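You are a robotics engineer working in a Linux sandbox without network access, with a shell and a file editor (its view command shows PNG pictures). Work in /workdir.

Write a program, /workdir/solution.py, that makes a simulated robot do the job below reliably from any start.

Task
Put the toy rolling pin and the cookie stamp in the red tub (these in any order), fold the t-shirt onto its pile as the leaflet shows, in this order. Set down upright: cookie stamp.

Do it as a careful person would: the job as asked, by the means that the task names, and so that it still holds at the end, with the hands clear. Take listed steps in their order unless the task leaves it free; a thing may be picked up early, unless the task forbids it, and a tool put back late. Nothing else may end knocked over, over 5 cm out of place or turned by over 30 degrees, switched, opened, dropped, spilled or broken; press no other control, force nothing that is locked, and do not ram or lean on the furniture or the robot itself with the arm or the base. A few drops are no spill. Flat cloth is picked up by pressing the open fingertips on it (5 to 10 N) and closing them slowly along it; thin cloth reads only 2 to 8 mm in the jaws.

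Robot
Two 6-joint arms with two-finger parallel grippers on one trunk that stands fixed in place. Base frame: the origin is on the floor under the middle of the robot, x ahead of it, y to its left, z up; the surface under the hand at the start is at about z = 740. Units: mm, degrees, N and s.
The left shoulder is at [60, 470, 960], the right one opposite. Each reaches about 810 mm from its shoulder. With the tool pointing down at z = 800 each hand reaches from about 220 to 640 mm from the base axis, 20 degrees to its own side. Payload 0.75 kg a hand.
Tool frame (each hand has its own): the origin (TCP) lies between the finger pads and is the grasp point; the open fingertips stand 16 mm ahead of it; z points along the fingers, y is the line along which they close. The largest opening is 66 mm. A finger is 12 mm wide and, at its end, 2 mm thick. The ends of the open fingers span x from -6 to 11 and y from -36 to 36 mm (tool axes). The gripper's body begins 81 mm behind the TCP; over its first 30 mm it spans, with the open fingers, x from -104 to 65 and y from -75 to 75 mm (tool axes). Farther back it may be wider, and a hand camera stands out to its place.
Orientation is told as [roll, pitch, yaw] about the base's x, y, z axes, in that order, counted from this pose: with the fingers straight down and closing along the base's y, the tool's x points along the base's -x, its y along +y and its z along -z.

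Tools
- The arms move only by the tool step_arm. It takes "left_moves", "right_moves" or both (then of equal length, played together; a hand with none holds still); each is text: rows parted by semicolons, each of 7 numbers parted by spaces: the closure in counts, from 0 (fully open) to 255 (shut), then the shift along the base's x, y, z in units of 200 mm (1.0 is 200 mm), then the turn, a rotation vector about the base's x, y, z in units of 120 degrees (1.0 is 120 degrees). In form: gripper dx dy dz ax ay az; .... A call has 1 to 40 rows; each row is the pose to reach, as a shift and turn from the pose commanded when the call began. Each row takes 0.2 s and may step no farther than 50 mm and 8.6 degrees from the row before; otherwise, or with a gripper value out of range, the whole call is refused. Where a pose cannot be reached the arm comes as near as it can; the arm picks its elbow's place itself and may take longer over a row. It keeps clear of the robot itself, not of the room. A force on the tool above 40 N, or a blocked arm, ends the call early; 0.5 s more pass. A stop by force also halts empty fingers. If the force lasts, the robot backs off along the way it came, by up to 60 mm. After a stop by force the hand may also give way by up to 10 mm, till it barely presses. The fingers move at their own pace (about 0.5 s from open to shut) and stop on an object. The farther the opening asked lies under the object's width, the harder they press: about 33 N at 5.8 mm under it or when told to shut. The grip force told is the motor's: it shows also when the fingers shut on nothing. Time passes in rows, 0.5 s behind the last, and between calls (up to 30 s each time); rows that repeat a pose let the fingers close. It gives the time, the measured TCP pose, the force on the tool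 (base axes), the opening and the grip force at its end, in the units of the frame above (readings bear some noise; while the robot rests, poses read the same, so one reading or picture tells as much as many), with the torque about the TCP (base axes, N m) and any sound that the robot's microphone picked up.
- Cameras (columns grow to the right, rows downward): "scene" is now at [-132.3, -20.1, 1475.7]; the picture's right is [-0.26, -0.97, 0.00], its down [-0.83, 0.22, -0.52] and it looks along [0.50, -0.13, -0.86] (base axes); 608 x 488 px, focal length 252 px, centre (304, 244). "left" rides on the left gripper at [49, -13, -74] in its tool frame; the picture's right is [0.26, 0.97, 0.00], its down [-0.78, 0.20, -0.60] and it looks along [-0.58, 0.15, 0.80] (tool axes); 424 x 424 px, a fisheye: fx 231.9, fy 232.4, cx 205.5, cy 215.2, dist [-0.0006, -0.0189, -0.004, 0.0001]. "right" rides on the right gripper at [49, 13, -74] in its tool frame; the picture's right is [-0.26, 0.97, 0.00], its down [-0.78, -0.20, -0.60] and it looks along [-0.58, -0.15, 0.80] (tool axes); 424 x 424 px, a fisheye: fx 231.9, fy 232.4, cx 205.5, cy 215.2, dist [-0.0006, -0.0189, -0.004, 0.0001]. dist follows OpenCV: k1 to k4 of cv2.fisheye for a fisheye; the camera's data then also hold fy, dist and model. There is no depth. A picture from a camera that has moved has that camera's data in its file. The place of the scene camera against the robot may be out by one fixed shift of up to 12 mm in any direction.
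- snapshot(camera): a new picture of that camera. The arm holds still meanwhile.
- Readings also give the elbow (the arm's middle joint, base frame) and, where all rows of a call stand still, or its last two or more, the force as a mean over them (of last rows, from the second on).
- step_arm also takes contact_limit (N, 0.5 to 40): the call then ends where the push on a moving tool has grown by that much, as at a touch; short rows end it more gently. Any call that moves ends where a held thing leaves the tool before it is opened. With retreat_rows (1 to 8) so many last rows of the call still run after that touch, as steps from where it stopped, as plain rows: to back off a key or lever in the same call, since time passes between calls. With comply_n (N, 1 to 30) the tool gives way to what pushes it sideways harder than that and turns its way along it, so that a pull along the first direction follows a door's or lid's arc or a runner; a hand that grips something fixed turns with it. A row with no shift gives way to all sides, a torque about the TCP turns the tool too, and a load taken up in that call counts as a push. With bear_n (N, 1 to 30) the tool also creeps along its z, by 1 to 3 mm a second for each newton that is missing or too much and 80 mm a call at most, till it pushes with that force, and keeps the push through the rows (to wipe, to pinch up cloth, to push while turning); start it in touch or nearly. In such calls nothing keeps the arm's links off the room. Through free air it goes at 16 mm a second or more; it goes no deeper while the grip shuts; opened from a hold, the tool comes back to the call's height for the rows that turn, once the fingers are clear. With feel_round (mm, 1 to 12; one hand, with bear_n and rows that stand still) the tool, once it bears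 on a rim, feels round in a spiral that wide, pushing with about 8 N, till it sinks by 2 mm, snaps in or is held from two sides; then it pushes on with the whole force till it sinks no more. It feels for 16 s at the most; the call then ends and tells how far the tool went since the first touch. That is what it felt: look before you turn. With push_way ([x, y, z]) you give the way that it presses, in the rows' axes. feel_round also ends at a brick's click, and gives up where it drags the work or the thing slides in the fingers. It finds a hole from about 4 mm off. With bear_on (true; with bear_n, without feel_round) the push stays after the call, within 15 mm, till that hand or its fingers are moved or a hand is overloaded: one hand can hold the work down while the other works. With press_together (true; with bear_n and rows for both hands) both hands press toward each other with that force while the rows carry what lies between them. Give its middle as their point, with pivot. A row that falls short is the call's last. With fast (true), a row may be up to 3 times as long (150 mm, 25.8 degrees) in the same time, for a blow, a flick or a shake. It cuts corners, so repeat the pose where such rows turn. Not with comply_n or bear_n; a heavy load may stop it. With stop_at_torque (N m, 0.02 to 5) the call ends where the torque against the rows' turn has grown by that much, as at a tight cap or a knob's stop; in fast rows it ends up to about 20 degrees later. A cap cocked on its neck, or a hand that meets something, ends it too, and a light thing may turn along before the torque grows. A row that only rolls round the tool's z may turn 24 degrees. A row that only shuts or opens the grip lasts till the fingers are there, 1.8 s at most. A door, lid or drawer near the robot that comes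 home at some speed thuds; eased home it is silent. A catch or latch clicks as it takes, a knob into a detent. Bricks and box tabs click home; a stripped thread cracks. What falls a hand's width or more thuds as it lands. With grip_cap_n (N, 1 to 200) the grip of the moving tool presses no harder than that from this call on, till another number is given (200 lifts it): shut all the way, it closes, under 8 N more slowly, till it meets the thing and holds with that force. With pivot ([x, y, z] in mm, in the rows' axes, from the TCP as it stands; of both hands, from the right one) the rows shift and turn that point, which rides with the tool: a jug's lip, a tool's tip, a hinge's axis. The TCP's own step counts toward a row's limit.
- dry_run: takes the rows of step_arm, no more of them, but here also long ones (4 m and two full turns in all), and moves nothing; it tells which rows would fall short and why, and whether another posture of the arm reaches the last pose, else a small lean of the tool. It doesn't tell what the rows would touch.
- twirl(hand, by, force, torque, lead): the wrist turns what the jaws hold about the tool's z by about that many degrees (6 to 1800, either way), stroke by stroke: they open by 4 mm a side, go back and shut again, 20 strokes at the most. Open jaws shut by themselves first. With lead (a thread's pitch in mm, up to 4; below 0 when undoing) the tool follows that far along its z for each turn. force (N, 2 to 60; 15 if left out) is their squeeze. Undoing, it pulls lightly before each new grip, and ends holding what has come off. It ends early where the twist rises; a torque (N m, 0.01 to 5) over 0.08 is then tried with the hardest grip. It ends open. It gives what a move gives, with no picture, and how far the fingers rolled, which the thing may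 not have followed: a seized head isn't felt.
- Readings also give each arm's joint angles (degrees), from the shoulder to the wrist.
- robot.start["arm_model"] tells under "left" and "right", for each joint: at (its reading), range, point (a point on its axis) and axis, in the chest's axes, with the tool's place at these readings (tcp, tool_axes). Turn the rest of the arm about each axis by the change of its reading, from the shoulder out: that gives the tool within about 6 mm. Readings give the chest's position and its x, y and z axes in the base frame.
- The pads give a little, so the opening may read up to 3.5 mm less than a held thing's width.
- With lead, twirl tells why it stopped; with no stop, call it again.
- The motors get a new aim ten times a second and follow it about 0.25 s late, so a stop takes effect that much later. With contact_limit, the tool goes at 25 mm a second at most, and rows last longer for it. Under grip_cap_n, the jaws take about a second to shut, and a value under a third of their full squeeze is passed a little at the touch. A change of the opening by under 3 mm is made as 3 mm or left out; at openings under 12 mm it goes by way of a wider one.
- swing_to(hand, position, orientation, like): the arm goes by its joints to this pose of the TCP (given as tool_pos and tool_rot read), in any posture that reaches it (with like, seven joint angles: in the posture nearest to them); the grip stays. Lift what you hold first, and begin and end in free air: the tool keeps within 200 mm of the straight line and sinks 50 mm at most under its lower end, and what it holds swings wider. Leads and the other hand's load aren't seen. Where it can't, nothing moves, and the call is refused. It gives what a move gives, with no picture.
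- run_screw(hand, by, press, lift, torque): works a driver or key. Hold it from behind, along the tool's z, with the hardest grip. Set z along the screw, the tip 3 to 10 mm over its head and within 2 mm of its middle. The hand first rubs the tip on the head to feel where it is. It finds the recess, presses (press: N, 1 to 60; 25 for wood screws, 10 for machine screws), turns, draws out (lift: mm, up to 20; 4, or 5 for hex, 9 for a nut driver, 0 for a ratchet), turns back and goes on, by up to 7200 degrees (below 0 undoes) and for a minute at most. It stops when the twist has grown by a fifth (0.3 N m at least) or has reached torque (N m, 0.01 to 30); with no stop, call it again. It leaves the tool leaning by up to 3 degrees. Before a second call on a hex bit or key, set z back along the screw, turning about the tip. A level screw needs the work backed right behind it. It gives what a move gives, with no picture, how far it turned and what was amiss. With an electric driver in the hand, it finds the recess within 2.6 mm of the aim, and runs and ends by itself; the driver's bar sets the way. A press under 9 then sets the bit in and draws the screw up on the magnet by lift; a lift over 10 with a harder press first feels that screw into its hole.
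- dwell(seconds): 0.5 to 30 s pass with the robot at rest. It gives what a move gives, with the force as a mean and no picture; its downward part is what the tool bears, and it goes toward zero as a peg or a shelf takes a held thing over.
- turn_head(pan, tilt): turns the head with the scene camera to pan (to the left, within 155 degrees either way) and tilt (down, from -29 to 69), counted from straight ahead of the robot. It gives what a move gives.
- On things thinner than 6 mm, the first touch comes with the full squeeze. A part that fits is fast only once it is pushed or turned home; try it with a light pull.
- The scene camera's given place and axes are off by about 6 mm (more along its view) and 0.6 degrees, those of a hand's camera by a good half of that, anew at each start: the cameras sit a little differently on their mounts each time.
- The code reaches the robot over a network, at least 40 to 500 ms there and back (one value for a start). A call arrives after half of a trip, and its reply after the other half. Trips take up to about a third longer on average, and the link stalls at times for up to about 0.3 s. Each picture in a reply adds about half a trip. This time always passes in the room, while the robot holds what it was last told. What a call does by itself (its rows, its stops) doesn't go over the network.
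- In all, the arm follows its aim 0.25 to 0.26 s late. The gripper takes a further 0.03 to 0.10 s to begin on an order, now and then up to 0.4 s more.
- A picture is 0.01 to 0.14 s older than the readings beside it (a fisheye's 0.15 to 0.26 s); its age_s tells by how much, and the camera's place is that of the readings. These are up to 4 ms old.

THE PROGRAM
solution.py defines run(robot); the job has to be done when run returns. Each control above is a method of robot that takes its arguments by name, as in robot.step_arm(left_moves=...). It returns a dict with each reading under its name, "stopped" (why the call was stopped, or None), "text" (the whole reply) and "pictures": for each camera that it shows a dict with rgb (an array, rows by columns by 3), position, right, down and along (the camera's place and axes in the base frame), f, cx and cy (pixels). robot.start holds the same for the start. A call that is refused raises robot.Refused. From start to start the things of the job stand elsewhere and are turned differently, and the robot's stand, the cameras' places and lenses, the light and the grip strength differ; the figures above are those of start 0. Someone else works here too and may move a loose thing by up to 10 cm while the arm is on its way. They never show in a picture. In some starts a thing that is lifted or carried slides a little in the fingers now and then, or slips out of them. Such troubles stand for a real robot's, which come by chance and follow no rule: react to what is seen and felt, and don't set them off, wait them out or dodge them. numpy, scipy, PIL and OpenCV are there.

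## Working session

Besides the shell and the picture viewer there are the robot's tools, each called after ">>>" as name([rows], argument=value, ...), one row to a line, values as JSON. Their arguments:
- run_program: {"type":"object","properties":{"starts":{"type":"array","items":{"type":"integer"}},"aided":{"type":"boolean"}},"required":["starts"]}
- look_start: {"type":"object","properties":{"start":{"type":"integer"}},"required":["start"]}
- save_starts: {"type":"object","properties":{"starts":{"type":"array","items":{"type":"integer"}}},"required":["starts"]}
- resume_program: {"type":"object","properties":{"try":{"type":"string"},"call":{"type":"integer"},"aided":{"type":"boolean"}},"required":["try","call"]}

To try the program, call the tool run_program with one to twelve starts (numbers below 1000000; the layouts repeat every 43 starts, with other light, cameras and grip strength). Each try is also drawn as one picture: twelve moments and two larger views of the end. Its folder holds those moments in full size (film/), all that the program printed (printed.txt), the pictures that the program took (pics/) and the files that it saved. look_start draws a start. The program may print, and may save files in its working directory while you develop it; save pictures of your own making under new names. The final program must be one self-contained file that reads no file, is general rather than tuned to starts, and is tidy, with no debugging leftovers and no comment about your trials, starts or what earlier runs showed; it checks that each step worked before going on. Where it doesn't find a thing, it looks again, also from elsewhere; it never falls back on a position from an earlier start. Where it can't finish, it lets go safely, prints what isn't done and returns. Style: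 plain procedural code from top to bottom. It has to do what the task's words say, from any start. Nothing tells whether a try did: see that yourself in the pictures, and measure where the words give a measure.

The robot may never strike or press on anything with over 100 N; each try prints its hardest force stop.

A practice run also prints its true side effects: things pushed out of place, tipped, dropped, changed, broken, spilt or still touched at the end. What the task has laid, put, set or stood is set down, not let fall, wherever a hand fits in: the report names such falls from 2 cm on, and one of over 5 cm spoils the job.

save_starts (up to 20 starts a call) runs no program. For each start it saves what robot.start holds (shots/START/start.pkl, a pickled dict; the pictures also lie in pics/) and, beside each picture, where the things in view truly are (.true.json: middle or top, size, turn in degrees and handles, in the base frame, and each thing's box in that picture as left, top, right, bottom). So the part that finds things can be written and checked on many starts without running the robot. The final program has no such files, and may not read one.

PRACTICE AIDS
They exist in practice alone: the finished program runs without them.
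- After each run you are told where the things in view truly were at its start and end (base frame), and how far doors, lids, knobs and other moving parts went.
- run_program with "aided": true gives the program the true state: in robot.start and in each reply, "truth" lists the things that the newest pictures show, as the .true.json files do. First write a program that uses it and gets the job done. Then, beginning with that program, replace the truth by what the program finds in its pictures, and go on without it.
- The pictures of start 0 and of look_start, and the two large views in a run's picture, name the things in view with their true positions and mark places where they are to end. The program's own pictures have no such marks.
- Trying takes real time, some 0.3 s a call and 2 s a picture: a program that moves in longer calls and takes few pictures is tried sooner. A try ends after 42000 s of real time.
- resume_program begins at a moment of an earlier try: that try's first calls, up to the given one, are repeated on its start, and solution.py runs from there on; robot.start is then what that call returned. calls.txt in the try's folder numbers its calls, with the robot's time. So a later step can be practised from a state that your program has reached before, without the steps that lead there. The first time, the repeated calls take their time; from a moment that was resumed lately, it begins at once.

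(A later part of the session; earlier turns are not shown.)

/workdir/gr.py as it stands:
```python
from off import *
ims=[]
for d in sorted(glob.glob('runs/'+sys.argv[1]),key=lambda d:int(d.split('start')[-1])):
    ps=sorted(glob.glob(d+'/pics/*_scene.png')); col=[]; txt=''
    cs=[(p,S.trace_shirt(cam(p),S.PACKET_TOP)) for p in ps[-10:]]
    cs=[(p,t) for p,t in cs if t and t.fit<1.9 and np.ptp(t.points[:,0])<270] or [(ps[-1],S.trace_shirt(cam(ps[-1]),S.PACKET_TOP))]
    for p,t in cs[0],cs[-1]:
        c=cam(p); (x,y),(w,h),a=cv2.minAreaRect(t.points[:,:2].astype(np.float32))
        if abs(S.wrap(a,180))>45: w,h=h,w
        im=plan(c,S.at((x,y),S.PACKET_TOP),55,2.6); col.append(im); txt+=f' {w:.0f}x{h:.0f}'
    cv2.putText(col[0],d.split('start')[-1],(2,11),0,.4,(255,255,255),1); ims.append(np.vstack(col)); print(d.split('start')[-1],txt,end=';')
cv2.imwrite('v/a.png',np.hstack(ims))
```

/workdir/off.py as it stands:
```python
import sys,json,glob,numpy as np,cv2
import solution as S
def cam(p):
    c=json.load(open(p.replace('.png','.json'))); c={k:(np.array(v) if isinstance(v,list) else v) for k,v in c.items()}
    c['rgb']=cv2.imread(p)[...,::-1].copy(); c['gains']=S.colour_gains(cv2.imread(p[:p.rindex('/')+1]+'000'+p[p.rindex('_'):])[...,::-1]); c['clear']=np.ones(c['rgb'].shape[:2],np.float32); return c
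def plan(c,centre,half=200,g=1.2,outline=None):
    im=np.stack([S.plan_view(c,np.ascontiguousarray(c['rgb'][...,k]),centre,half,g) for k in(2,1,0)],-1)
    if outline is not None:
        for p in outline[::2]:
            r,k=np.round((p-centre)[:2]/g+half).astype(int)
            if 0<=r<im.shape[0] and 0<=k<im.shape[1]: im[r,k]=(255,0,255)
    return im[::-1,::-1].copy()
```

>>> run_program(starts=[40,41,42,344,345,346,347,348,349,350,351,352])

```text
start 40: the program ran to its end; ended at 331 s after 153 calls; force stops 0; side effects: none; picture: runs/147_start40/film.png
truly, at the start (base frame, mm): toy rolling pin middle [277.0, 98.0, 756.0], turned 84.0 degrees; kid tub top [455.0, 110.0, 744.0], turned -90.0 degrees; cookie stamp middle [364.0, -12.0, 771.0], turned -106.0 degrees; teal t-shirt middle [455.0, -240.0, 742.0], its own corners (two of the hem, then the upper outer ends) [[237.0, -107.0, 742.0], [264.0, -407.0, 743.0], [576.0, -460.0, 743.0], [536.0, -1.0, 743.0]], the middle of its top edge [634.0, -224.0, 742.0], 100% lying open; red tub middle [455.0, 110.0, 762.0], turned -90.0 degrees
truly, at the end (base frame, mm): toy rolling pin middle [456.0, 92.0, 760.0], turned -175.0 degrees; kid tub top [455.0, 106.0, 744.0], turned -90.0 degrees; cookie stamp middle [392.0, 121.0, 775.0], turned -95.0 degrees; teal t-shirt middle [356.0, -554.0, 793.0], its own corners (two of the hem, then the upper outer ends) [[448.0, -543.0, 793.0], [436.0, -576.0, 791.0], [387.0, -573.0, 790.0], [377.0, -624.0, 803.0]], the middle of its top edge [448.0, -585.0, 782.0], 28% lying open; folded yellow t-shirt middle [368.0, -563.0, 770.0], turned -103.0 degrees; hexagon cake middle [295.0, 510.0, 758.0], turned -90.0 degrees; folded pink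 t-shirt middle [371.0, -566.0, 750.0], turned -104.0 degrees; birthday candle middle [424.0, 570.0, 775.0], turned -90.0 degrees; hexagon cake middle [295.0, 600.0, 758.0], turned -90.0 degrees; birthday candle middle [424.0, 620.0, 775.0], turned -90.0 degrees; jam tart middle [315.0, -815.0, 750.0], turned -90.0 degrees; low wooden block middle [400.0, 620.0, 753.0], turned -90.0 degrees; chocolate brownie middle [405.0, -815.0, 751.0], turned -95.0 degrees; honey bun middle [315.0, -900.0, 752.0], turned -90.0 degrees; t-shirt leaflet middle [634.0, -715.0, 873.0], turned -91.0 degrees; cake square middle [405.0, -900.0, 752.0], turned -86.0 degrees

start 41: the program ran to its end; ended at 310 s after 147 calls; force stops 0; side effects: none; picture: runs/147_start41/film.png
truly, at the start (base frame, mm): toy rolling pin middle [272.0, 93.0, 756.0], turned -95.0 degrees; kid tub top [455.0, 110.0, 744.0], turned -90.0 degrees; cookie stamp middle [411.0, -22.0, 771.0], turned -115.0 degrees; teal t-shirt middle [455.0, -239.0, 742.0], its own corners (two of the hem, then the upper outer ends) [[237.0, -107.0, 742.0], [264.0, -407.0, 743.0], [576.0, -460.0, 743.0], [536.0, -1.0, 743.0]], the middle of its top edge [634.0, -224.0, 742.0], 100% lying open; red tub middle [455.0, 110.0, 762.0], turned -90.0 degrees
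truly, at the end (base frame, mm): toy rolling pin middle [462.0, 91.0, 760.0], turned 5.0 degrees; kid tub top [455.0, 105.0, 744.0], turned -89.0 degrees; cookie stamp middle [388.0, 116.0, 775.0], turned -105.0 degrees; teal t-shirt middle [356.0, -586.0, 793.0], its own corners (two of the hem, then the upper outer ends) [[420.0, -588.0, 784.0], [417.0, -664.0, 790.0], [376.0, -602.0, 785.0], [390.0, -651.0, 799.0]], the middle of its top edge [452.0, -620.0, 782.0], 27% lying open; folded yellow t-shirt middle [362.0, -595.0, 770.0], turned -105.0 degrees; hexagon cake middle [295.0, 510.0, 758.0], turned -90.0 degrees; folded pink t-shirt middle [362.0, -600.0, 750.0], turned -106.0 degrees; hexagon cake middle [295.0, 600.0, 758.0], turned -90.0 degrees; jam tart middle [315.0, -815.0, 750.0], turned -90.0 degrees; low wooden block middle [400.0, 620.0, 753.0], turned -90.0 degrees; chocolate brownie middle [405.0, -815.0, 751.0], turned -95.0 degrees; honey bun middle [315.0, -900.0, 752.0], turned -90.0 degrees; cake square middle [405.0, -900.0, 752.0], turned -86.0 degrees; t-shirt leaflet middle [656.0, -728.0, 873.0], turned -79.0 degrees; red tub middle [455.0, 105.0, 762.0], turned -89.0 degrees
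truly, parts that move: white pastry box inner wall turns from 90 (shut) to 0 (open) degrees: 0 at the start, 0 to 0 on the way, 0 at the end; white pastry box wall top turns from 90 (shut) to 0 (open) degrees: -0 at the start, -0 to -0 on the way, -0 at the end

start 42: the program ran to its end; ended at 359 s after 155 calls; force stops 0; side effects: none; picture: runs/147_start42/film.png
truly, at the start (base frame, mm): toy rolling pin middle [295.0, 168.0, 756.0], turned 111.0 degrees; kid tub top [455.0, 160.0, 744.0], turned -90.0 degrees; cookie stamp middle [406.0, 0.0, 771.0], turned -71.0 degrees; teal t-shirt middle [455.0, -190.0, 742.0], its own corners (two of the hem, then the upper outer ends) [[237.0, -57.0, 742.0], [264.0, -357.0, 743.0], [576.0, -410.0, 743.0], [536.0, 49.0, 743.0]], the middle of its top edge [634.0, -174.0, 742.0], 100% lying open; red tub middle [455.0, 160.0, 762.0], turned -90.0 degrees
truly, at the end (base frame, mm): toy rolling pin middle [461.0, 142.0, 760.0], turned -176.0 degrees; kid tub top [455.0, 157.0, 744.0], turned -90.0 degrees; cookie stamp middle [390.0, 176.0, 775.0], turned -59.0 degrees; teal t-shirt middle [375.0, -514.0, 793.0], its own corners (two of the hem, then the upper outer ends) [[462.0, -501.0, 782.0], [456.0, -574.0, 790.0], [411.0, -503.0, 799.0], [397.0, -582.0, 801.0]], the middle of its top edge [469.0, -545.0, 785.0], 27% lying open; hexagon cake middle [295.0, 560.0, 758.0], turned -90.0 degrees; folded yellow t-shirt middle [380.0, -510.0, 770.0], turned -108.0 degrees; jam tart middle [315.0, -765.0, 750.0], turned -90.0 degrees; folded pink t-shirt middle [381.0, -516.0, 750.0], turned -108.0 degrees; chocolate brownie middle [405.0, -765.0, 751.0], turned -95.0 degrees; hexagon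 cake middle [295.0, 650.0, 758.0], turned -90.0 degrees; honey bun middle [315.0, -850.0, 752.0], turned -90.0 degrees; low wooden block middle [400.0, 670.0, 753.0], turned -90.0 degrees; cake square middle [405.0, -850.0, 752.0], turned -86.0 degrees; t-shirt leaflet middle [665.0, -645.0, 873.0], turned -91.0 degrees; red tub middle [455.0, 157.0, 762.0], turned -90.0 degrees; white pastry box inner wall middle [390.0, -952.0, 741.0], turned to 0.0 degrees (shut 90.0, open 0.0)
truly, parts that move: white pastry box inner wall turns from 90 (shut) to 0 (open) degrees: 0 at the start, 0 to 0 on the way, 0 at the end; white pastry box wall top turns from 90 (shut) to 0 (open) degrees: -0 at the start, -0 to -0 on the way, -0 at the end

start 344: the program ran to its end; ended at 328 s after 150 calls; force stops 0; side effects: none; picture: runs/147_start344/film.png
truly, at the start (base frame, mm): toy rolling pin middle [337.0, 117.0, 756.0], turned -70.0 degrees; kid tub top [505.0, 110.0, 744.0], turned -90.0 degrees; cookie stamp middle [446.0, -34.0, 771.0], turned -109.0 degrees; teal t-shirt middle [505.0, -240.0, 742.0], its own corners (two of the hem, then the upper outer ends) [[287.0, -107.0, 742.0], [314.0, -407.0, 743.0], [626.0, -460.0, 743.0], [586.0, -1.0, 743.0]], the middle of its top edge [684.0, -224.0, 742.0], 100% lying open; red tub middle [505.0, 110.0, 762.0], turned -90.0 degrees; folded yellow t-shirt middle [425.0, -575.0, 770.0], turned -74.0 degrees; folded pink t-shirt middle [429.0, -565.0, 750.0], turned -77.0 degrees
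truly, at the end (base frame, mm): toy rolling pin middle [507.0, 93.0, 760.0], turned 3.0 degrees; kid tub top [505.0, 107.0, 744.0], turned -90.0 degrees; cookie stamp middle [438.0, 127.0, 775.0], turned -98.0 degrees; teal t-shirt middle [426.0, -566.0, 792.0], its own corners (two of the hem, then the upper outer ends) [[498.0, -523.0, 784.0], [529.0, -644.0, 788.0], [444.0, -575.0, 792.0], [495.0, -566.0, 799.0]], the middle of its top edge [515.0, -541.0, 782.0], 30% lying open; hexagon cake middle [345.0, 510.0, 758.0], turned -90.0 degrees; folded yellow t-shirt middle [426.0, -565.0, 770.0], turned -76.0 degrees; folded pink t-shirt middle [431.0, -564.0, 750.0], turned -77.0 degrees; hexagon cake middle [345.0, 600.0, 758.0], turned -90.0 degrees; jam tart middle [365.0, -815.0, 750.0], turned -90.0 degrees; low wooden block middle [450.0, 620.0, 753.0], turned -90.0 degrees; chocolate brownie middle [455.0, -815.0, 751.0], turned -95.0 degrees; honey bun middle [365.0, -900.0, 752.0], turned -90.0 degrees; cake square middle [455.0, -900.0, 752.0], turned -86.0 degrees
truly, parts that move: white pastry box inner wall turns from 90 (shut) to 0 (open) degrees: 0 at the start, 0 to 0 on the way, 0 at the end; white pastry box wall top turns from 90 (shut) to 0 (open) degrees: -0 at the start, -0 to -0 on the way, -0 at the end

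start 345: the program ran to its end; ended at 302 s after 140 calls; force stops 0; side effects: none; picture: runs/147_start345/film.png
truly, at the start (base frame, mm): toy rolling pin middle [272.0, 189.0, 756.0], turned -98.0 degrees; kid tub top [455.0, 260.0, 744.0], turned -90.0 degrees; cookie stamp middle [387.0, 145.0, 771.0], turned -105.0 degrees; teal t-shirt middle [455.0, -90.0, 742.0], its own corners (two of the hem, then the upper outer ends) [[237.0, 43.0, 742.0], [264.0, -257.0, 743.0], [576.0, -310.0, 743.0], [536.0, 149.0, 743.0]], the middle of its top edge [634.0, -74.0, 742.0], 100% lying open; red tub middle [455.0, 260.0, 762.0], turned -90.0 degrees
truly, at the end (base frame, mm): toy rolling pin middle [453.0, 239.0, 760.0], turned 6.0 degrees; kid tub top [455.0, 254.0, 744.0], turned -89.0 degrees; cookie stamp middle [391.0, 268.0, 775.0], turned -92.0 degrees; teal t-shirt middle [372.0, -440.0, 791.0], its own corners (two of the hem, then the upper outer ends) [[454.0, -371.0, 787.0], [451.0, -488.0, 790.0], [444.0, -472.0, 791.0], [431.0, -449.0, 789.0]], the middle of its top edge [469.0, -414.0, 782.0], 32% lying open; jam tart middle [315.0, -665.0, 750.0], turned -90.0 degrees; chocolate brownie middle [405.0, -665.0, 751.0], turned -95.0 degrees; honey bun middle [315.0, -750.0, 752.0], turned -90.0 degrees; cake square middle [405.0, -750.0, 752.0], turned -86.0 degrees; folded yellow t-shirt middle [381.0, -444.0, 770.0], turned -81.0 degrees; folded pink t-shirt middle [387.0, -441.0, 750.0], turned -82.0 degrees; hexagon cake middle [295.0, 660.0, 758.0], turned -90.0 degrees; red tub middle [455.0, 254.0, 762.0], turned -89.0 degrees; white pastry box inner wall middle [390.0, -852.0, 741.0], turned to 0.0 degrees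 (shut 90.0, open 0.0); white pastry box wall top middle [390.0, -879.0, 741.0], turned to -0.0 degrees (shut 90.0, open 0.0); birthday candle middle [424.0, 720.0, 775.0], turned -90.0 degrees; white pastry box right front ear middle [284.0, -906.0, 741.0], turned to -0.0 degrees (shut 90.0, open 0.0)
truly, parts that move: white pastry box inner wall turns from 90 (shut) to 0 (open) degrees: 0 at the start, 0 to 0 on the way, 0 at the end; white pastry box wall top turns from 90 (shut) to 0 (open) degrees: -0 at the start, -0 to -0 on the way, -0 at the end; white pastry box right front ear turns from 90 (shut) to 0 (open) degrees: -0 at the start, -0 to -0 on the way, -0 at the end; white pastry box front wall turns from 90 (shut) to 0 (open) degrees: -0 at the start, -0 to -0 on the way, -0 at the end; white pastry box left front ear turns from 90 (shut) to 0 (open) degrees: -0 at the start, -0 to -0 on the way, -0 at the end

start 346: the program ran to its end; ended at 318 s after 137 calls; force stops 0; side effects: none; picture: runs/147_start346/film.png
truly, at the start (base frame, mm): toy rolling pin middle [322.0, 210.0, 756.0], turned -102.0 degrees; kid tub top [505.0, 210.0, 744.0], turned -90.0 degrees; cookie stamp middle [468.0, 77.0, 771.0], turned -90.0 degrees; teal t-shirt middle [505.0, -140.0, 742.0], its own corners (two of the hem, then the upper outer ends) [[287.0, -7.0, 742.0], [314.0, -307.0, 743.0], [626.0, -360.0, 743.0], [586.0, 99.0, 743.0]], the middle of its top edge [684.0, -124.0, 742.0], 100% lying open; red tub middle [505.0, 210.0, 762.0], turned -90.0 degrees; hexagon cake middle [345.0, 610.0, 758.0], turned -90.0 degrees; birthday candle middle [474.0, 670.0, 775.0], turned -90.0 degrees; folded yellow t-shirt middle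 [426.0, -462.0, 770.0], turned -85.0 degrees
truly, at the end (base frame, mm): toy rolling pin middle [507.0, 190.0, 760.0], turned 4.0 degrees; kid tub top [506.0, 201.0, 744.0], turned -90.0 degrees; cookie stamp middle [438.0, 216.0, 775.0], turned -79.0 degrees; teal t-shirt middle [410.0, -446.0, 794.0], its own corners (two of the hem, then the upper outer ends) [[465.0, -407.0, 784.0], [494.0, -458.0, 787.0], [457.0, -418.0, 794.0], [462.0, -495.0, 803.0]], the middle of its top edge [504.0, -417.0, 782.0], 29% lying open; jam tart middle [365.0, -715.0, 750.0], turned -90.0 degrees; hexagon cake middle [345.0, 610.0, 758.0], turned -90.0 degrees; chocolate brownie middle [455.0, -715.0, 751.0], turned -95.0 degrees; honey bun middle [365.0, -800.0, 752.0], turned -90.0 degrees; folded yellow t-shirt middle [422.0, -449.0, 770.0], turned -84.0 degrees; folded pink t-shirt middle [429.0, -448.0, 750.0], turned -84.0 degrees; cake square middle [455.0, -800.0, 752.0], turned -86.0 degrees; hexagon cake middle [345.0, 700.0, 758.0], turned -90.0 degrees; white pastry box inner wall middle [440.0, -902.0, 741.0], turned to 0.0 degrees (shut 90.0, open 0.0); red tub middle [506.0, 201.0, 762.0], turned -90.0 degrees; low wooden block middle [450.0, 720.0, 753.0], turned -90.0 degrees; white pastry box right front ear middle [334.0, -956.0, 741.0], turned to -0.0 degrees (shut 90.0, open 0.0)
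truly, parts that move: white pastry box inner wall turns from 90 (shut) to 0 (open) degrees: 0 at the start, 0 to 0 on the way, 0 at the end; white pastry box right front ear turns from 90 (shut) to 0 (open) degrees: -0 at the start, -0 to -0 on the way, -0 at the end; white pastry box wall top turns from 90 (shut) to 0 (open) degrees: -0 at the start, -0 to -0 on the way, -0 at the end; white pastry box front wall turns from 90 (shut) to 0 (open) degrees: -0 at the start, -0 to -0 on the way, -0 at the end

start 347: the program ran to its end; ended at 332 s after 157 calls; force stops 0; side effects: none; picture: runs/147_start347/film.png
truly, at the start (base frame, mm): toy rolling pin middle [371.0, 156.0, 756.0], turned 79.0 degrees; kid tub top [555.0, 160.0, 744.0], turned -90.0 degrees; cookie stamp middle [440.0, -7.0, 771.0], turned -114.0 degrees; teal t-shirt middle [555.0, -190.0, 742.0], its own corners (two of the hem, then the upper outer ends) [[337.0, -57.0, 742.0], [364.0, -357.0, 743.0], [676.0, -410.0, 743.0], [636.0, 49.0, 743.0]], the middle of its top edge [734.0, -174.0, 742.0], 100% lying open; red tub middle [555.0, 160.0, 762.0], turned -90.0 degrees; folded yellow t-shirt middle [469.0, -518.0, 770.0], turned -108.0 degrees; folded pink t-shirt middle [472.0, -515.0, 750.0], turned -111.0 degrees
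truly, at the end (base frame, mm): toy rolling pin middle [560.0, 141.0, 760.0], turned -176.0 degrees; kid tub top [556.0, 155.0, 744.0], turned -90.0 degrees; cookie stamp middle [493.0, 168.0, 775.0], turned -98.0 degrees; teal t-shirt middle [460.0, -507.0, 794.0], its own corners (two of the hem, then the upper outer ends) [[544.0, -533.0, 787.0], [518.0, -581.0, 785.0], [486.0, -452.0, 790.0], [490.0, -555.0, 807.0]], the middle of its top edge [552.0, -533.0, 785.0], 26% lying open; hexagon cake middle [395.0, 560.0, 758.0], turned -90.0 degrees; jam tart middle [415.0, -765.0, 750.0], turned -90.0 degrees; folded yellow t-shirt middle [472.0, -513.0, 770.0], turned -101.0 degrees; folded pink t-shirt middle [476.0, -518.0, 750.0], turned -100.0 degrees; hexagon cake middle [395.0, 650.0, 758.0], turned -90.0 degrees; chocolate brownie middle [505.0, -765.0, 751.0], turned -95.0 degrees; honey bun middle [415.0, -850.0, 752.0], turned -90.0 degrees; low wooden block middle [500.0, 670.0, 753.0], turned -90.0 degrees; cake square middle [505.0, -850.0, 752.0], turned -86.0 degrees
truly, parts that move: white pastry box inner wall turns from 90 (shut) to 0 (open) degrees: 0 at the start, 0 to 0 on the way, 0 at the end; white pastry box front wall turns from 90 (shut) to 0 (open) degrees: -0 at the start, -0 to -0 on the way, -0 at the end

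start 348: the program ran to its end; ended at 324 s after 157 calls; force stops 0; side effects: none; picture: runs/147_start348/film.png
truly, at the start (base frame, mm): toy rolling pin middle [311.0, 80.0, 756.0], turned -94.0 degrees; kid tub top [505.0, 110.0, 744.0], turned -90.0 degrees; cookie stamp middle [308.0, -57.0, 771.0], turned -105.0 degrees; teal t-shirt middle [505.0, -240.0, 742.0], its own corners (two of the hem, then the upper outer ends) [[287.0, -107.0, 742.0], [314.0, -407.0, 743.0], [626.0, -460.0, 743.0], [586.0, -1.0, 743.0]], the middle of its top edge [684.0, -224.0, 742.0], 100% lying open; red tub middle [505.0, 110.0, 762.0], turned -90.0 degrees; folded yellow t-shirt middle [398.0, -610.0, 770.0], turned -95.0 degrees; folded pink t-shirt middle [403.0, -606.0, 750.0], turned -98.0 degrees
truly, at the end (base frame, mm): toy rolling pin middle [507.0, 88.0, 760.0], turned 5.0 degrees; kid tub top [506.0, 104.0, 744.0], turned -89.0 degrees; cookie stamp middle [441.0, 121.0, 775.0], turned -82.0 degrees; teal t-shirt middle [399.0, -605.0, 792.0], its own corners (two of the hem, then the upper outer ends) [[485.0, -585.0, 789.0], [462.0, -659.0, 789.0], [455.0, -616.0, 788.0], [442.0, -661.0, 798.0]], the middle of its top edge [500.0, -615.0, 782.0], 30% lying open; folded yellow t-shirt middle [406.0, -604.0, 770.0], turned -97.0 degrees; hexagon cake middle [345.0, 510.0, 758.0], turned -90.0 degrees; folded pink t-shirt middle [411.0, -609.0, 750.0], turned -98.0 degrees; hexagon cake middle [345.0, 600.0, 758.0], turned -90.0 degrees; birthday candle middle [474.0, 570.0, 775.0], turned -90.0 degrees; jam tart middle [365.0, -815.0, 750.0], turned -90.0 degrees; low wooden block middle [450.0, 620.0, 753.0], turned -90.0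 degrees; chocolate brownie middle [455.0, -815.0, 751.0], turned -95.0 degrees; honey bun middle [365.0, -900.0, 752.0], turned -90.0 degrees; t-shirt leaflet middle [649.0, -698.0, 873.0], turned -91.0 degrees; cake square middle [455.0, -900.0, 752.0], turned -86.0 degrees
truly, parts that move: white pastry box inner wall turns from 90 (shut) to 0 (open) degrees: 0 at the start, 0 to 0 on the way, 0 at the end; white pastry box wall top turns from 90 (shut) to 0 (open) degrees: -0 at the start, -0 to -0 on the way, -0 at the end

start 349: the program ran to its end; ended at 353 s after 157 calls; force stops 0; side effects: none; picture: runs/147_start349/film.png
truly, at the start (base frame, mm): toy rolling pin middle [355.0, 86.0, 756.0], turned -82.0 degrees; kid tub top [555.0, 160.0, 744.0], turned -90.0 degrees; cookie stamp middle [492.0, 11.0, 771.0], turned -60.0 degrees; teal t-shirt middle [555.0, -190.0, 742.0], its own corners (two of the hem, then the upper outer ends) [[337.0, -57.0, 742.0], [364.0, -357.0, 743.0], [676.0, -410.0, 743.0], [636.0, 49.0, 743.0]], the middle of its top edge [734.0, -174.0, 742.0], 100% lying open; red tub middle [555.0, 160.0, 762.0], turned -90.0 degrees
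truly, at the end (base frame, mm): toy rolling pin middle [556.0, 139.0, 760.0], turned 6.0 degrees; kid tub top [556.0, 152.0, 744.0], turned -90.0 degrees; cookie stamp middle [493.0, 168.0, 775.0], turned -47.0 degrees; teal t-shirt middle [483.0, -553.0, 792.0], its own corners (two of the hem, then the upper outer ends) [[548.0, -510.0, 783.0], [562.0, -602.0, 792.0], [520.0, -531.0, 792.0], [555.0, -564.0, 787.0]], the middle of its top edge [585.0, -549.0, 782.0], 30% lying open; hexagon cake middle [395.0, 560.0, 758.0], turned -90.0 degrees; folded yellow t-shirt middle [490.0, -548.0, 770.0], turned -79.0 degrees; jam tart middle [415.0, -765.0, 750.0], turned -90.0 degrees; folded pink t-shirt middle [495.0, -548.0, 750.0], turned -79.0 degrees; hexagon cake middle [395.0, 650.0, 758.0], turned -90.0 degrees; chocolate brownie middle [505.0, -765.0, 751.0], turned -95.0 degrees; honey bun middle [415.0, -850.0, 752.0], turned -90.0 degrees; cake square middle [505.0, -850.0, 752.0], turned -86.0 degrees; low wooden block middle [500.0, 670.0, 753.0], turned -90.0 degrees; white pastry box inner wall middle [490.0, -952.0, 741.0], turned to 0.0 degrees (shut 90.0, open 0.0)
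truly, parts that move: white pastry box inner wall turns from 90 (shut) to 0 (open) degrees: 0 at the start, 0 to 0 on the way, 0 at the end; white pastry box front wall turns from 90 (shut) to 0 (open) degrees: -0 at the start, -0 to -0 on the way, -0 at the end

start 350: the program ran to its end; ended at 283 s after 132 calls; force stops 0; side effects: none; picture: runs/147_start350/film.png
truly, at the start (base frame, mm): toy rolling pin middle [342.0, 103.0, 756.0], turned -90.0 degrees; kid tub top [505.0, 210.0, 744.0], turned -90.0 degrees; cookie stamp middle [452.0, 52.0, 771.0], turned -78.0 degrees; teal t-shirt middle [505.0, -140.0, 742.0], its own corners (two of the hem, then the upper outer ends) [[287.0, -7.0, 742.0], [314.0, -307.0, 743.0], [626.0, -360.0, 743.0], [586.0, 99.0, 743.0]], the middle of its top edge [684.0, -124.0, 742.0], 100% lying open; red tub middle [505.0, 210.0, 762.0], turned -90.0 degrees; folded yellow t-shirt middle [431.0, -462.0, 770.0], turned -110.0 degrees; folded pink t-shirt middle [434.0, -460.0, 750.0], turned -112.0 degrees
truly, at the end (base frame, mm): toy rolling pin middle [507.0, 190.0, 760.0], turned 5.0 degrees; kid tub top [506.0, 206.0, 744.0], turned -90.0 degrees; cookie stamp middle [441.0, 221.0, 775.0], turned -63.0 degrees; teal t-shirt middle [418.0, -453.0, 793.0], its own corners (two of the hem, then the upper outer ends) [[512.0, -443.0, 788.0], [470.0, -548.0, 792.0], [459.0, -444.0, 788.0], [459.0, -507.0, 797.0]], the middle of its top edge [517.0, -471.0, 783.0], 30% lying open; jam tart middle [365.0, -715.0, 750.0], turned -90.0 degrees; hexagon cake middle [345.0, 610.0, 758.0], turned -90.0 degrees; chocolate brownie middle [455.0, -715.0, 751.0], turned -95.0 degrees;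 folded yellow t-shirt middle [433.0, -454.0, 770.0], turned -105.0 degrees; honey bun middle [365.0, -800.0, 752.0], turned -90.0 degrees; folded pink t-shirt middle [436.0, -460.0, 750.0], turned -105.0 degrees; cake square middle [455.0, -800.0, 752.0], turned -86.0 degrees; hexagon cake middle [345.0, 700.0, 758.0], turned -90.0 degrees; red tub middle [506.0, 206.0, 762.0], turned -90.0 degrees; low wooden block middle [450.0, 720.0, 753.0], turned -90.0 degrees; white pastry box inner wall middle [440.0, -902.0, 741.0], turned to 0.0 degrees (shut 90.0, open 0.0); white pastry box right front ear middle [334.0, -956.0, 741.0], turned to -0.0 degrees (shut 90.0, open 0.0)
truly, parts that move: white pastry box inner wall turns from 90 (shut) to 0 (open) degrees: 0 at the start, 0 to 0 on the way, 0 at the end; white pastry box right front ear turns from 90 (shut) to 0 (open) degrees: -0 at the start, -0 to -0 on the way, -0 at the end; white pastry box wall top turns from 90 (shut) to 0 (open) degrees: -0 at the start, -0 to -0 on the way, -0 at the end; white pastry box front wall turns from 90 (shut) to 0 (open) degrees: -0 at the start, -0 to -0 on the way, -0 at the end

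start 351: the program ran to its end; ended at 299 s after 139 calls; force stops 0; side effects: none; picture: runs/147_start351/film.png
truly, at the start (base frame, mm): toy rolling pin middle [317.0, 131.0, 756.0], turned -86.0 degrees; kid tub top [505.0, 210.0, 744.0], turned -90.0 degrees; cookie stamp middle [448.0, 100.0, 771.0], turned -117.0 degrees; teal t-shirt middle [505.0, -139.0, 742.0], its own corners (two of the hem, then the upper outer ends) [[287.0, -7.0, 742.0], [314.0, -307.0, 743.0], [626.0, -360.0, 743.0], [585.0, 99.0, 743.0]], the middle of its top edge [684.0, -124.0, 742.0], 100% lying open; red tub middle [505.0, 210.0, 762.0], turned -90.0 degrees
truly, at the end (base frame, mm): toy rolling pin middle [505.0, 189.0, 760.0], turned 4.0 degrees; kid tub top [505.0, 206.0, 744.0], turned -90.0 degrees; cookie stamp middle [442.0, 222.0, 775.0], turned -106.0 degrees; teal t-shirt middle [415.0, -521.0, 792.0], its own corners (two of the hem, then the upper outer ends) [[511.0, -495.0, 785.0], [485.0, -560.0, 787.0], [454.0, -545.0, 789.0], [440.0, -584.0, 797.0]], the middle of its top edge [516.0, -543.0, 782.0], 29% lying open; jam tart middle [365.0, -715.0, 750.0], turned -90.0 degrees; folded yellow t-shirt middle [426.0, -525.0, 770.0], turned -107.0 degrees; folded pink t-shirt middle [428.0, -531.0, 750.0], turned -107.0 degrees; hexagon cake middle [345.0, 610.0, 758.0], turned -90.0 degrees; chocolate brownie middle [455.0, -715.0, 751.0], turned -95.0 degrees; honey bun middle [365.0, -800.0, 752.0], turned -90.0 degrees; cake square middle [455.0, -800.0, 752.0], turned -86.0 degrees; hexagon cake middle [345.0, 700.0, 758.0], turned -90.0 degrees; red tub middle [505.0, 206.0, 762.0], turned -90.0 degrees; white pastry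 box inner wall middle [440.0, -901.0, 741.0], turned to 0.0 degrees (shut 90.0, open 0.0); low wooden block middle [450.0, 720.0, 753.0], turned -90.0 degrees; white pastry box right front ear middle [334.0, -956.0, 741.0], turned to -0.0 degrees (shut 90.0, open 0.0)
truly, parts that move: white pastry box inner wall turns from 90 (shut) to 0 (open) degrees: 0 at the start, 0 to 0 on the way, 0 at the end; white pastry box right front ear turns from 90 (shut) to 0 (open) degrees: -0 at the start, -0 to -0 on the way, -0 at the end; white pastry box wall top turns from 90 (shut) to 0 (open) degrees: -0 at the start, -0 to -0 on the way, -0 at the end; white pastry box front wall turns from 90 (shut) to 0 (open) degrees: -0 at the start, -0 to -0 on the way, -0 at the end

start 352: the program ran to its end; ended at 258 s after 125 calls; force stops 0; side effects: kid pile was pushed out of place; picture: runs/147_start352/film.png
truly, at the start (base frame, mm): toy rolling pin middle [320.0, 84.0, 756.0], turned -79.0 degrees; kid tub top [505.0, 210.0, 744.0], turned -90.0 degrees; cookie stamp middle [463.0, 95.0, 771.0], turned -94.0 degrees; teal t-shirt middle [505.0, -140.0, 742.0], its own corners (two of the hem, then the upper outer ends) [[287.0, -7.0, 742.0], [314.0, -307.0, 743.0], [626.0, -360.0, 743.0], [586.0, 99.0, 743.0]], the middle of its top edge [684.0, -124.0, 742.0], 100% lying open; red tub middle [505.0, 210.0, 762.0], turned -90.0 degrees
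truly, at the end (base frame, mm): toy rolling pin middle [506.0, 194.0, 760.0], turned 4.0 degrees; kid tub top [505.0, 205.0, 744.0], turned -90.0 degrees; cookie stamp middle [437.0, 220.0, 775.0], turned -83.0 degrees; teal t-shirt middle [442.0, -304.0, 795.0], its own corners (two of the hem, then the upper outer ends) [[494.0, -265.0, 782.0], [514.0, -345.0, 778.0], [480.0, -298.0, 791.0], [497.0, -319.0, 790.0]], the middle of its top edge [523.0, -301.0, 743.0], 24% lying open; jam tart middle [365.0, -715.0, 750.0], turned -90.0 degrees; hexagon cake middle [345.0, 610.0, 758.0], turned -90.0 degrees; chocolate brownie middle [455.0, -715.0, 751.0], turned -95.0 degrees; honey bun middle [365.0, -800.0, 752.0], turned -90.0 degrees; cake square middle [455.0, -800.0, 752.0], turned -86.0 degrees; folded yellow t-shirt middle [404.0, -317.0, 770.0], turned -79.0 degrees; red tub middle [505.0, 205.0, 762.0], turned -90.0 degrees; white pastry box inner wall middle [440.0, -902.0, 741.0], turned to 0.0 degrees (shut 90.0, open 0.0); folded pink t-shirt middle [411.0, -316.0, 750.0], turned -80.0 degrees; low wooden block middle [450.0, 720.0, 753.0], turned -90.0 degrees; white pastry box right front ear middle [334.0, -956.0, 741.0], turned to -0.0 degrees (shut 90.0, open 0.0); white pastry box wall top middle [440.0, -929.0, 741.0], turned to -0.0 degrees (shut 90.0, open 0.0)
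truly, parts that move: white pastry box inner wall turns from 90 (shut) to 0 (open) degrees: 0 at the start, 0 to 0 on the way, 0 at the end; white pastry box right front ear turns from 90 (shut) to 0 (open) degrees: -0 at the start, -0 to -0 on the way, -0 at the end; white pastry box wall top turns from 90 (shut) to 0 (open) degrees: -0 at the start, -0 to -0 on the way, -0 at the end; white pastry box front wall turns from 90 (shut) to 0 (open) degrees: -0 at the start, -0 to -0 on the way, -0 at the end
Not done: fold the t-shirt onto its pile (the pile is not to be seen).
```

```bash
cd /workdir && python3 gr.py '147_*'; echo; for d in runs/147_*; do echo $d $(cat $d/printed.txt); done; ls runs/147_start352/pics | tail -20; tail -30 runs/147_start352/calls.txt | cut -c1-200
```

```text
40  199x180 204x177;41  196x172 204x170;42  191x169 200x169;344  188x194 198x197;345  193x196 200x195;346  190x179 198x182;347  189x181 205x178;348  197x191 201x186;349  191x203 205x200;350  200x189 208x194;351  197x177 206x177;352  152x191 151x192;
runs/147_start344
runs/147_start345
runs/147_start346
runs/147_start347
runs/147_start348
runs/147_start349
runs/147_start350
runs/147_start351
runs/147_start352 Not done: fold the t-shirt onto its pile (the pile is not to be seen).
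runs/147_start40
runs/147_start41
runs/147_start42
113_scene.json
113_scene.png
121_scene.json
121_scene.png
122_scene.json
122_scene.png
124_left.json
124_left.png
125_right.json
125_right.png
142_scene.json
142_scene.png
144_scene.json
144_scene.png
146_scene.json
146_scene.png
148_scene.json
148_scene.png
150_scene.json
150_scene.png
96 195.8 s step_arm
97 200.1 s step_arm
98 203.7 s step_arm
99 204.0 s snapshot
100 204.6 s snapshot
101 208.8 s step_arm
102 209.1 s snapshot
103 209.7 s snapshot
104 211.9 s step_arm
105 214.4 s step_arm
106 218.9 s step_arm
107 221.0 s step_arm
108 222.5 s step_arm
109 228.9 s step_arm
110 233.2 s step_arm
111 236.8 s step_arm
112 238.4 s step_arm
113 239.4 s step_arm
114 240.4 s step_arm
115 245.9 s step_arm
116 249.1 s step_arm
117 249.4 s snapshot
118 251.0 s turn_head
119 251.3 s snapshot
120 253.2 s turn_head
121 253.5 s snapshot
122 255.6 s turn_head
123 255.9 s snapshot
124 257.7 s turn_head
125 258.0 s snapshot
```

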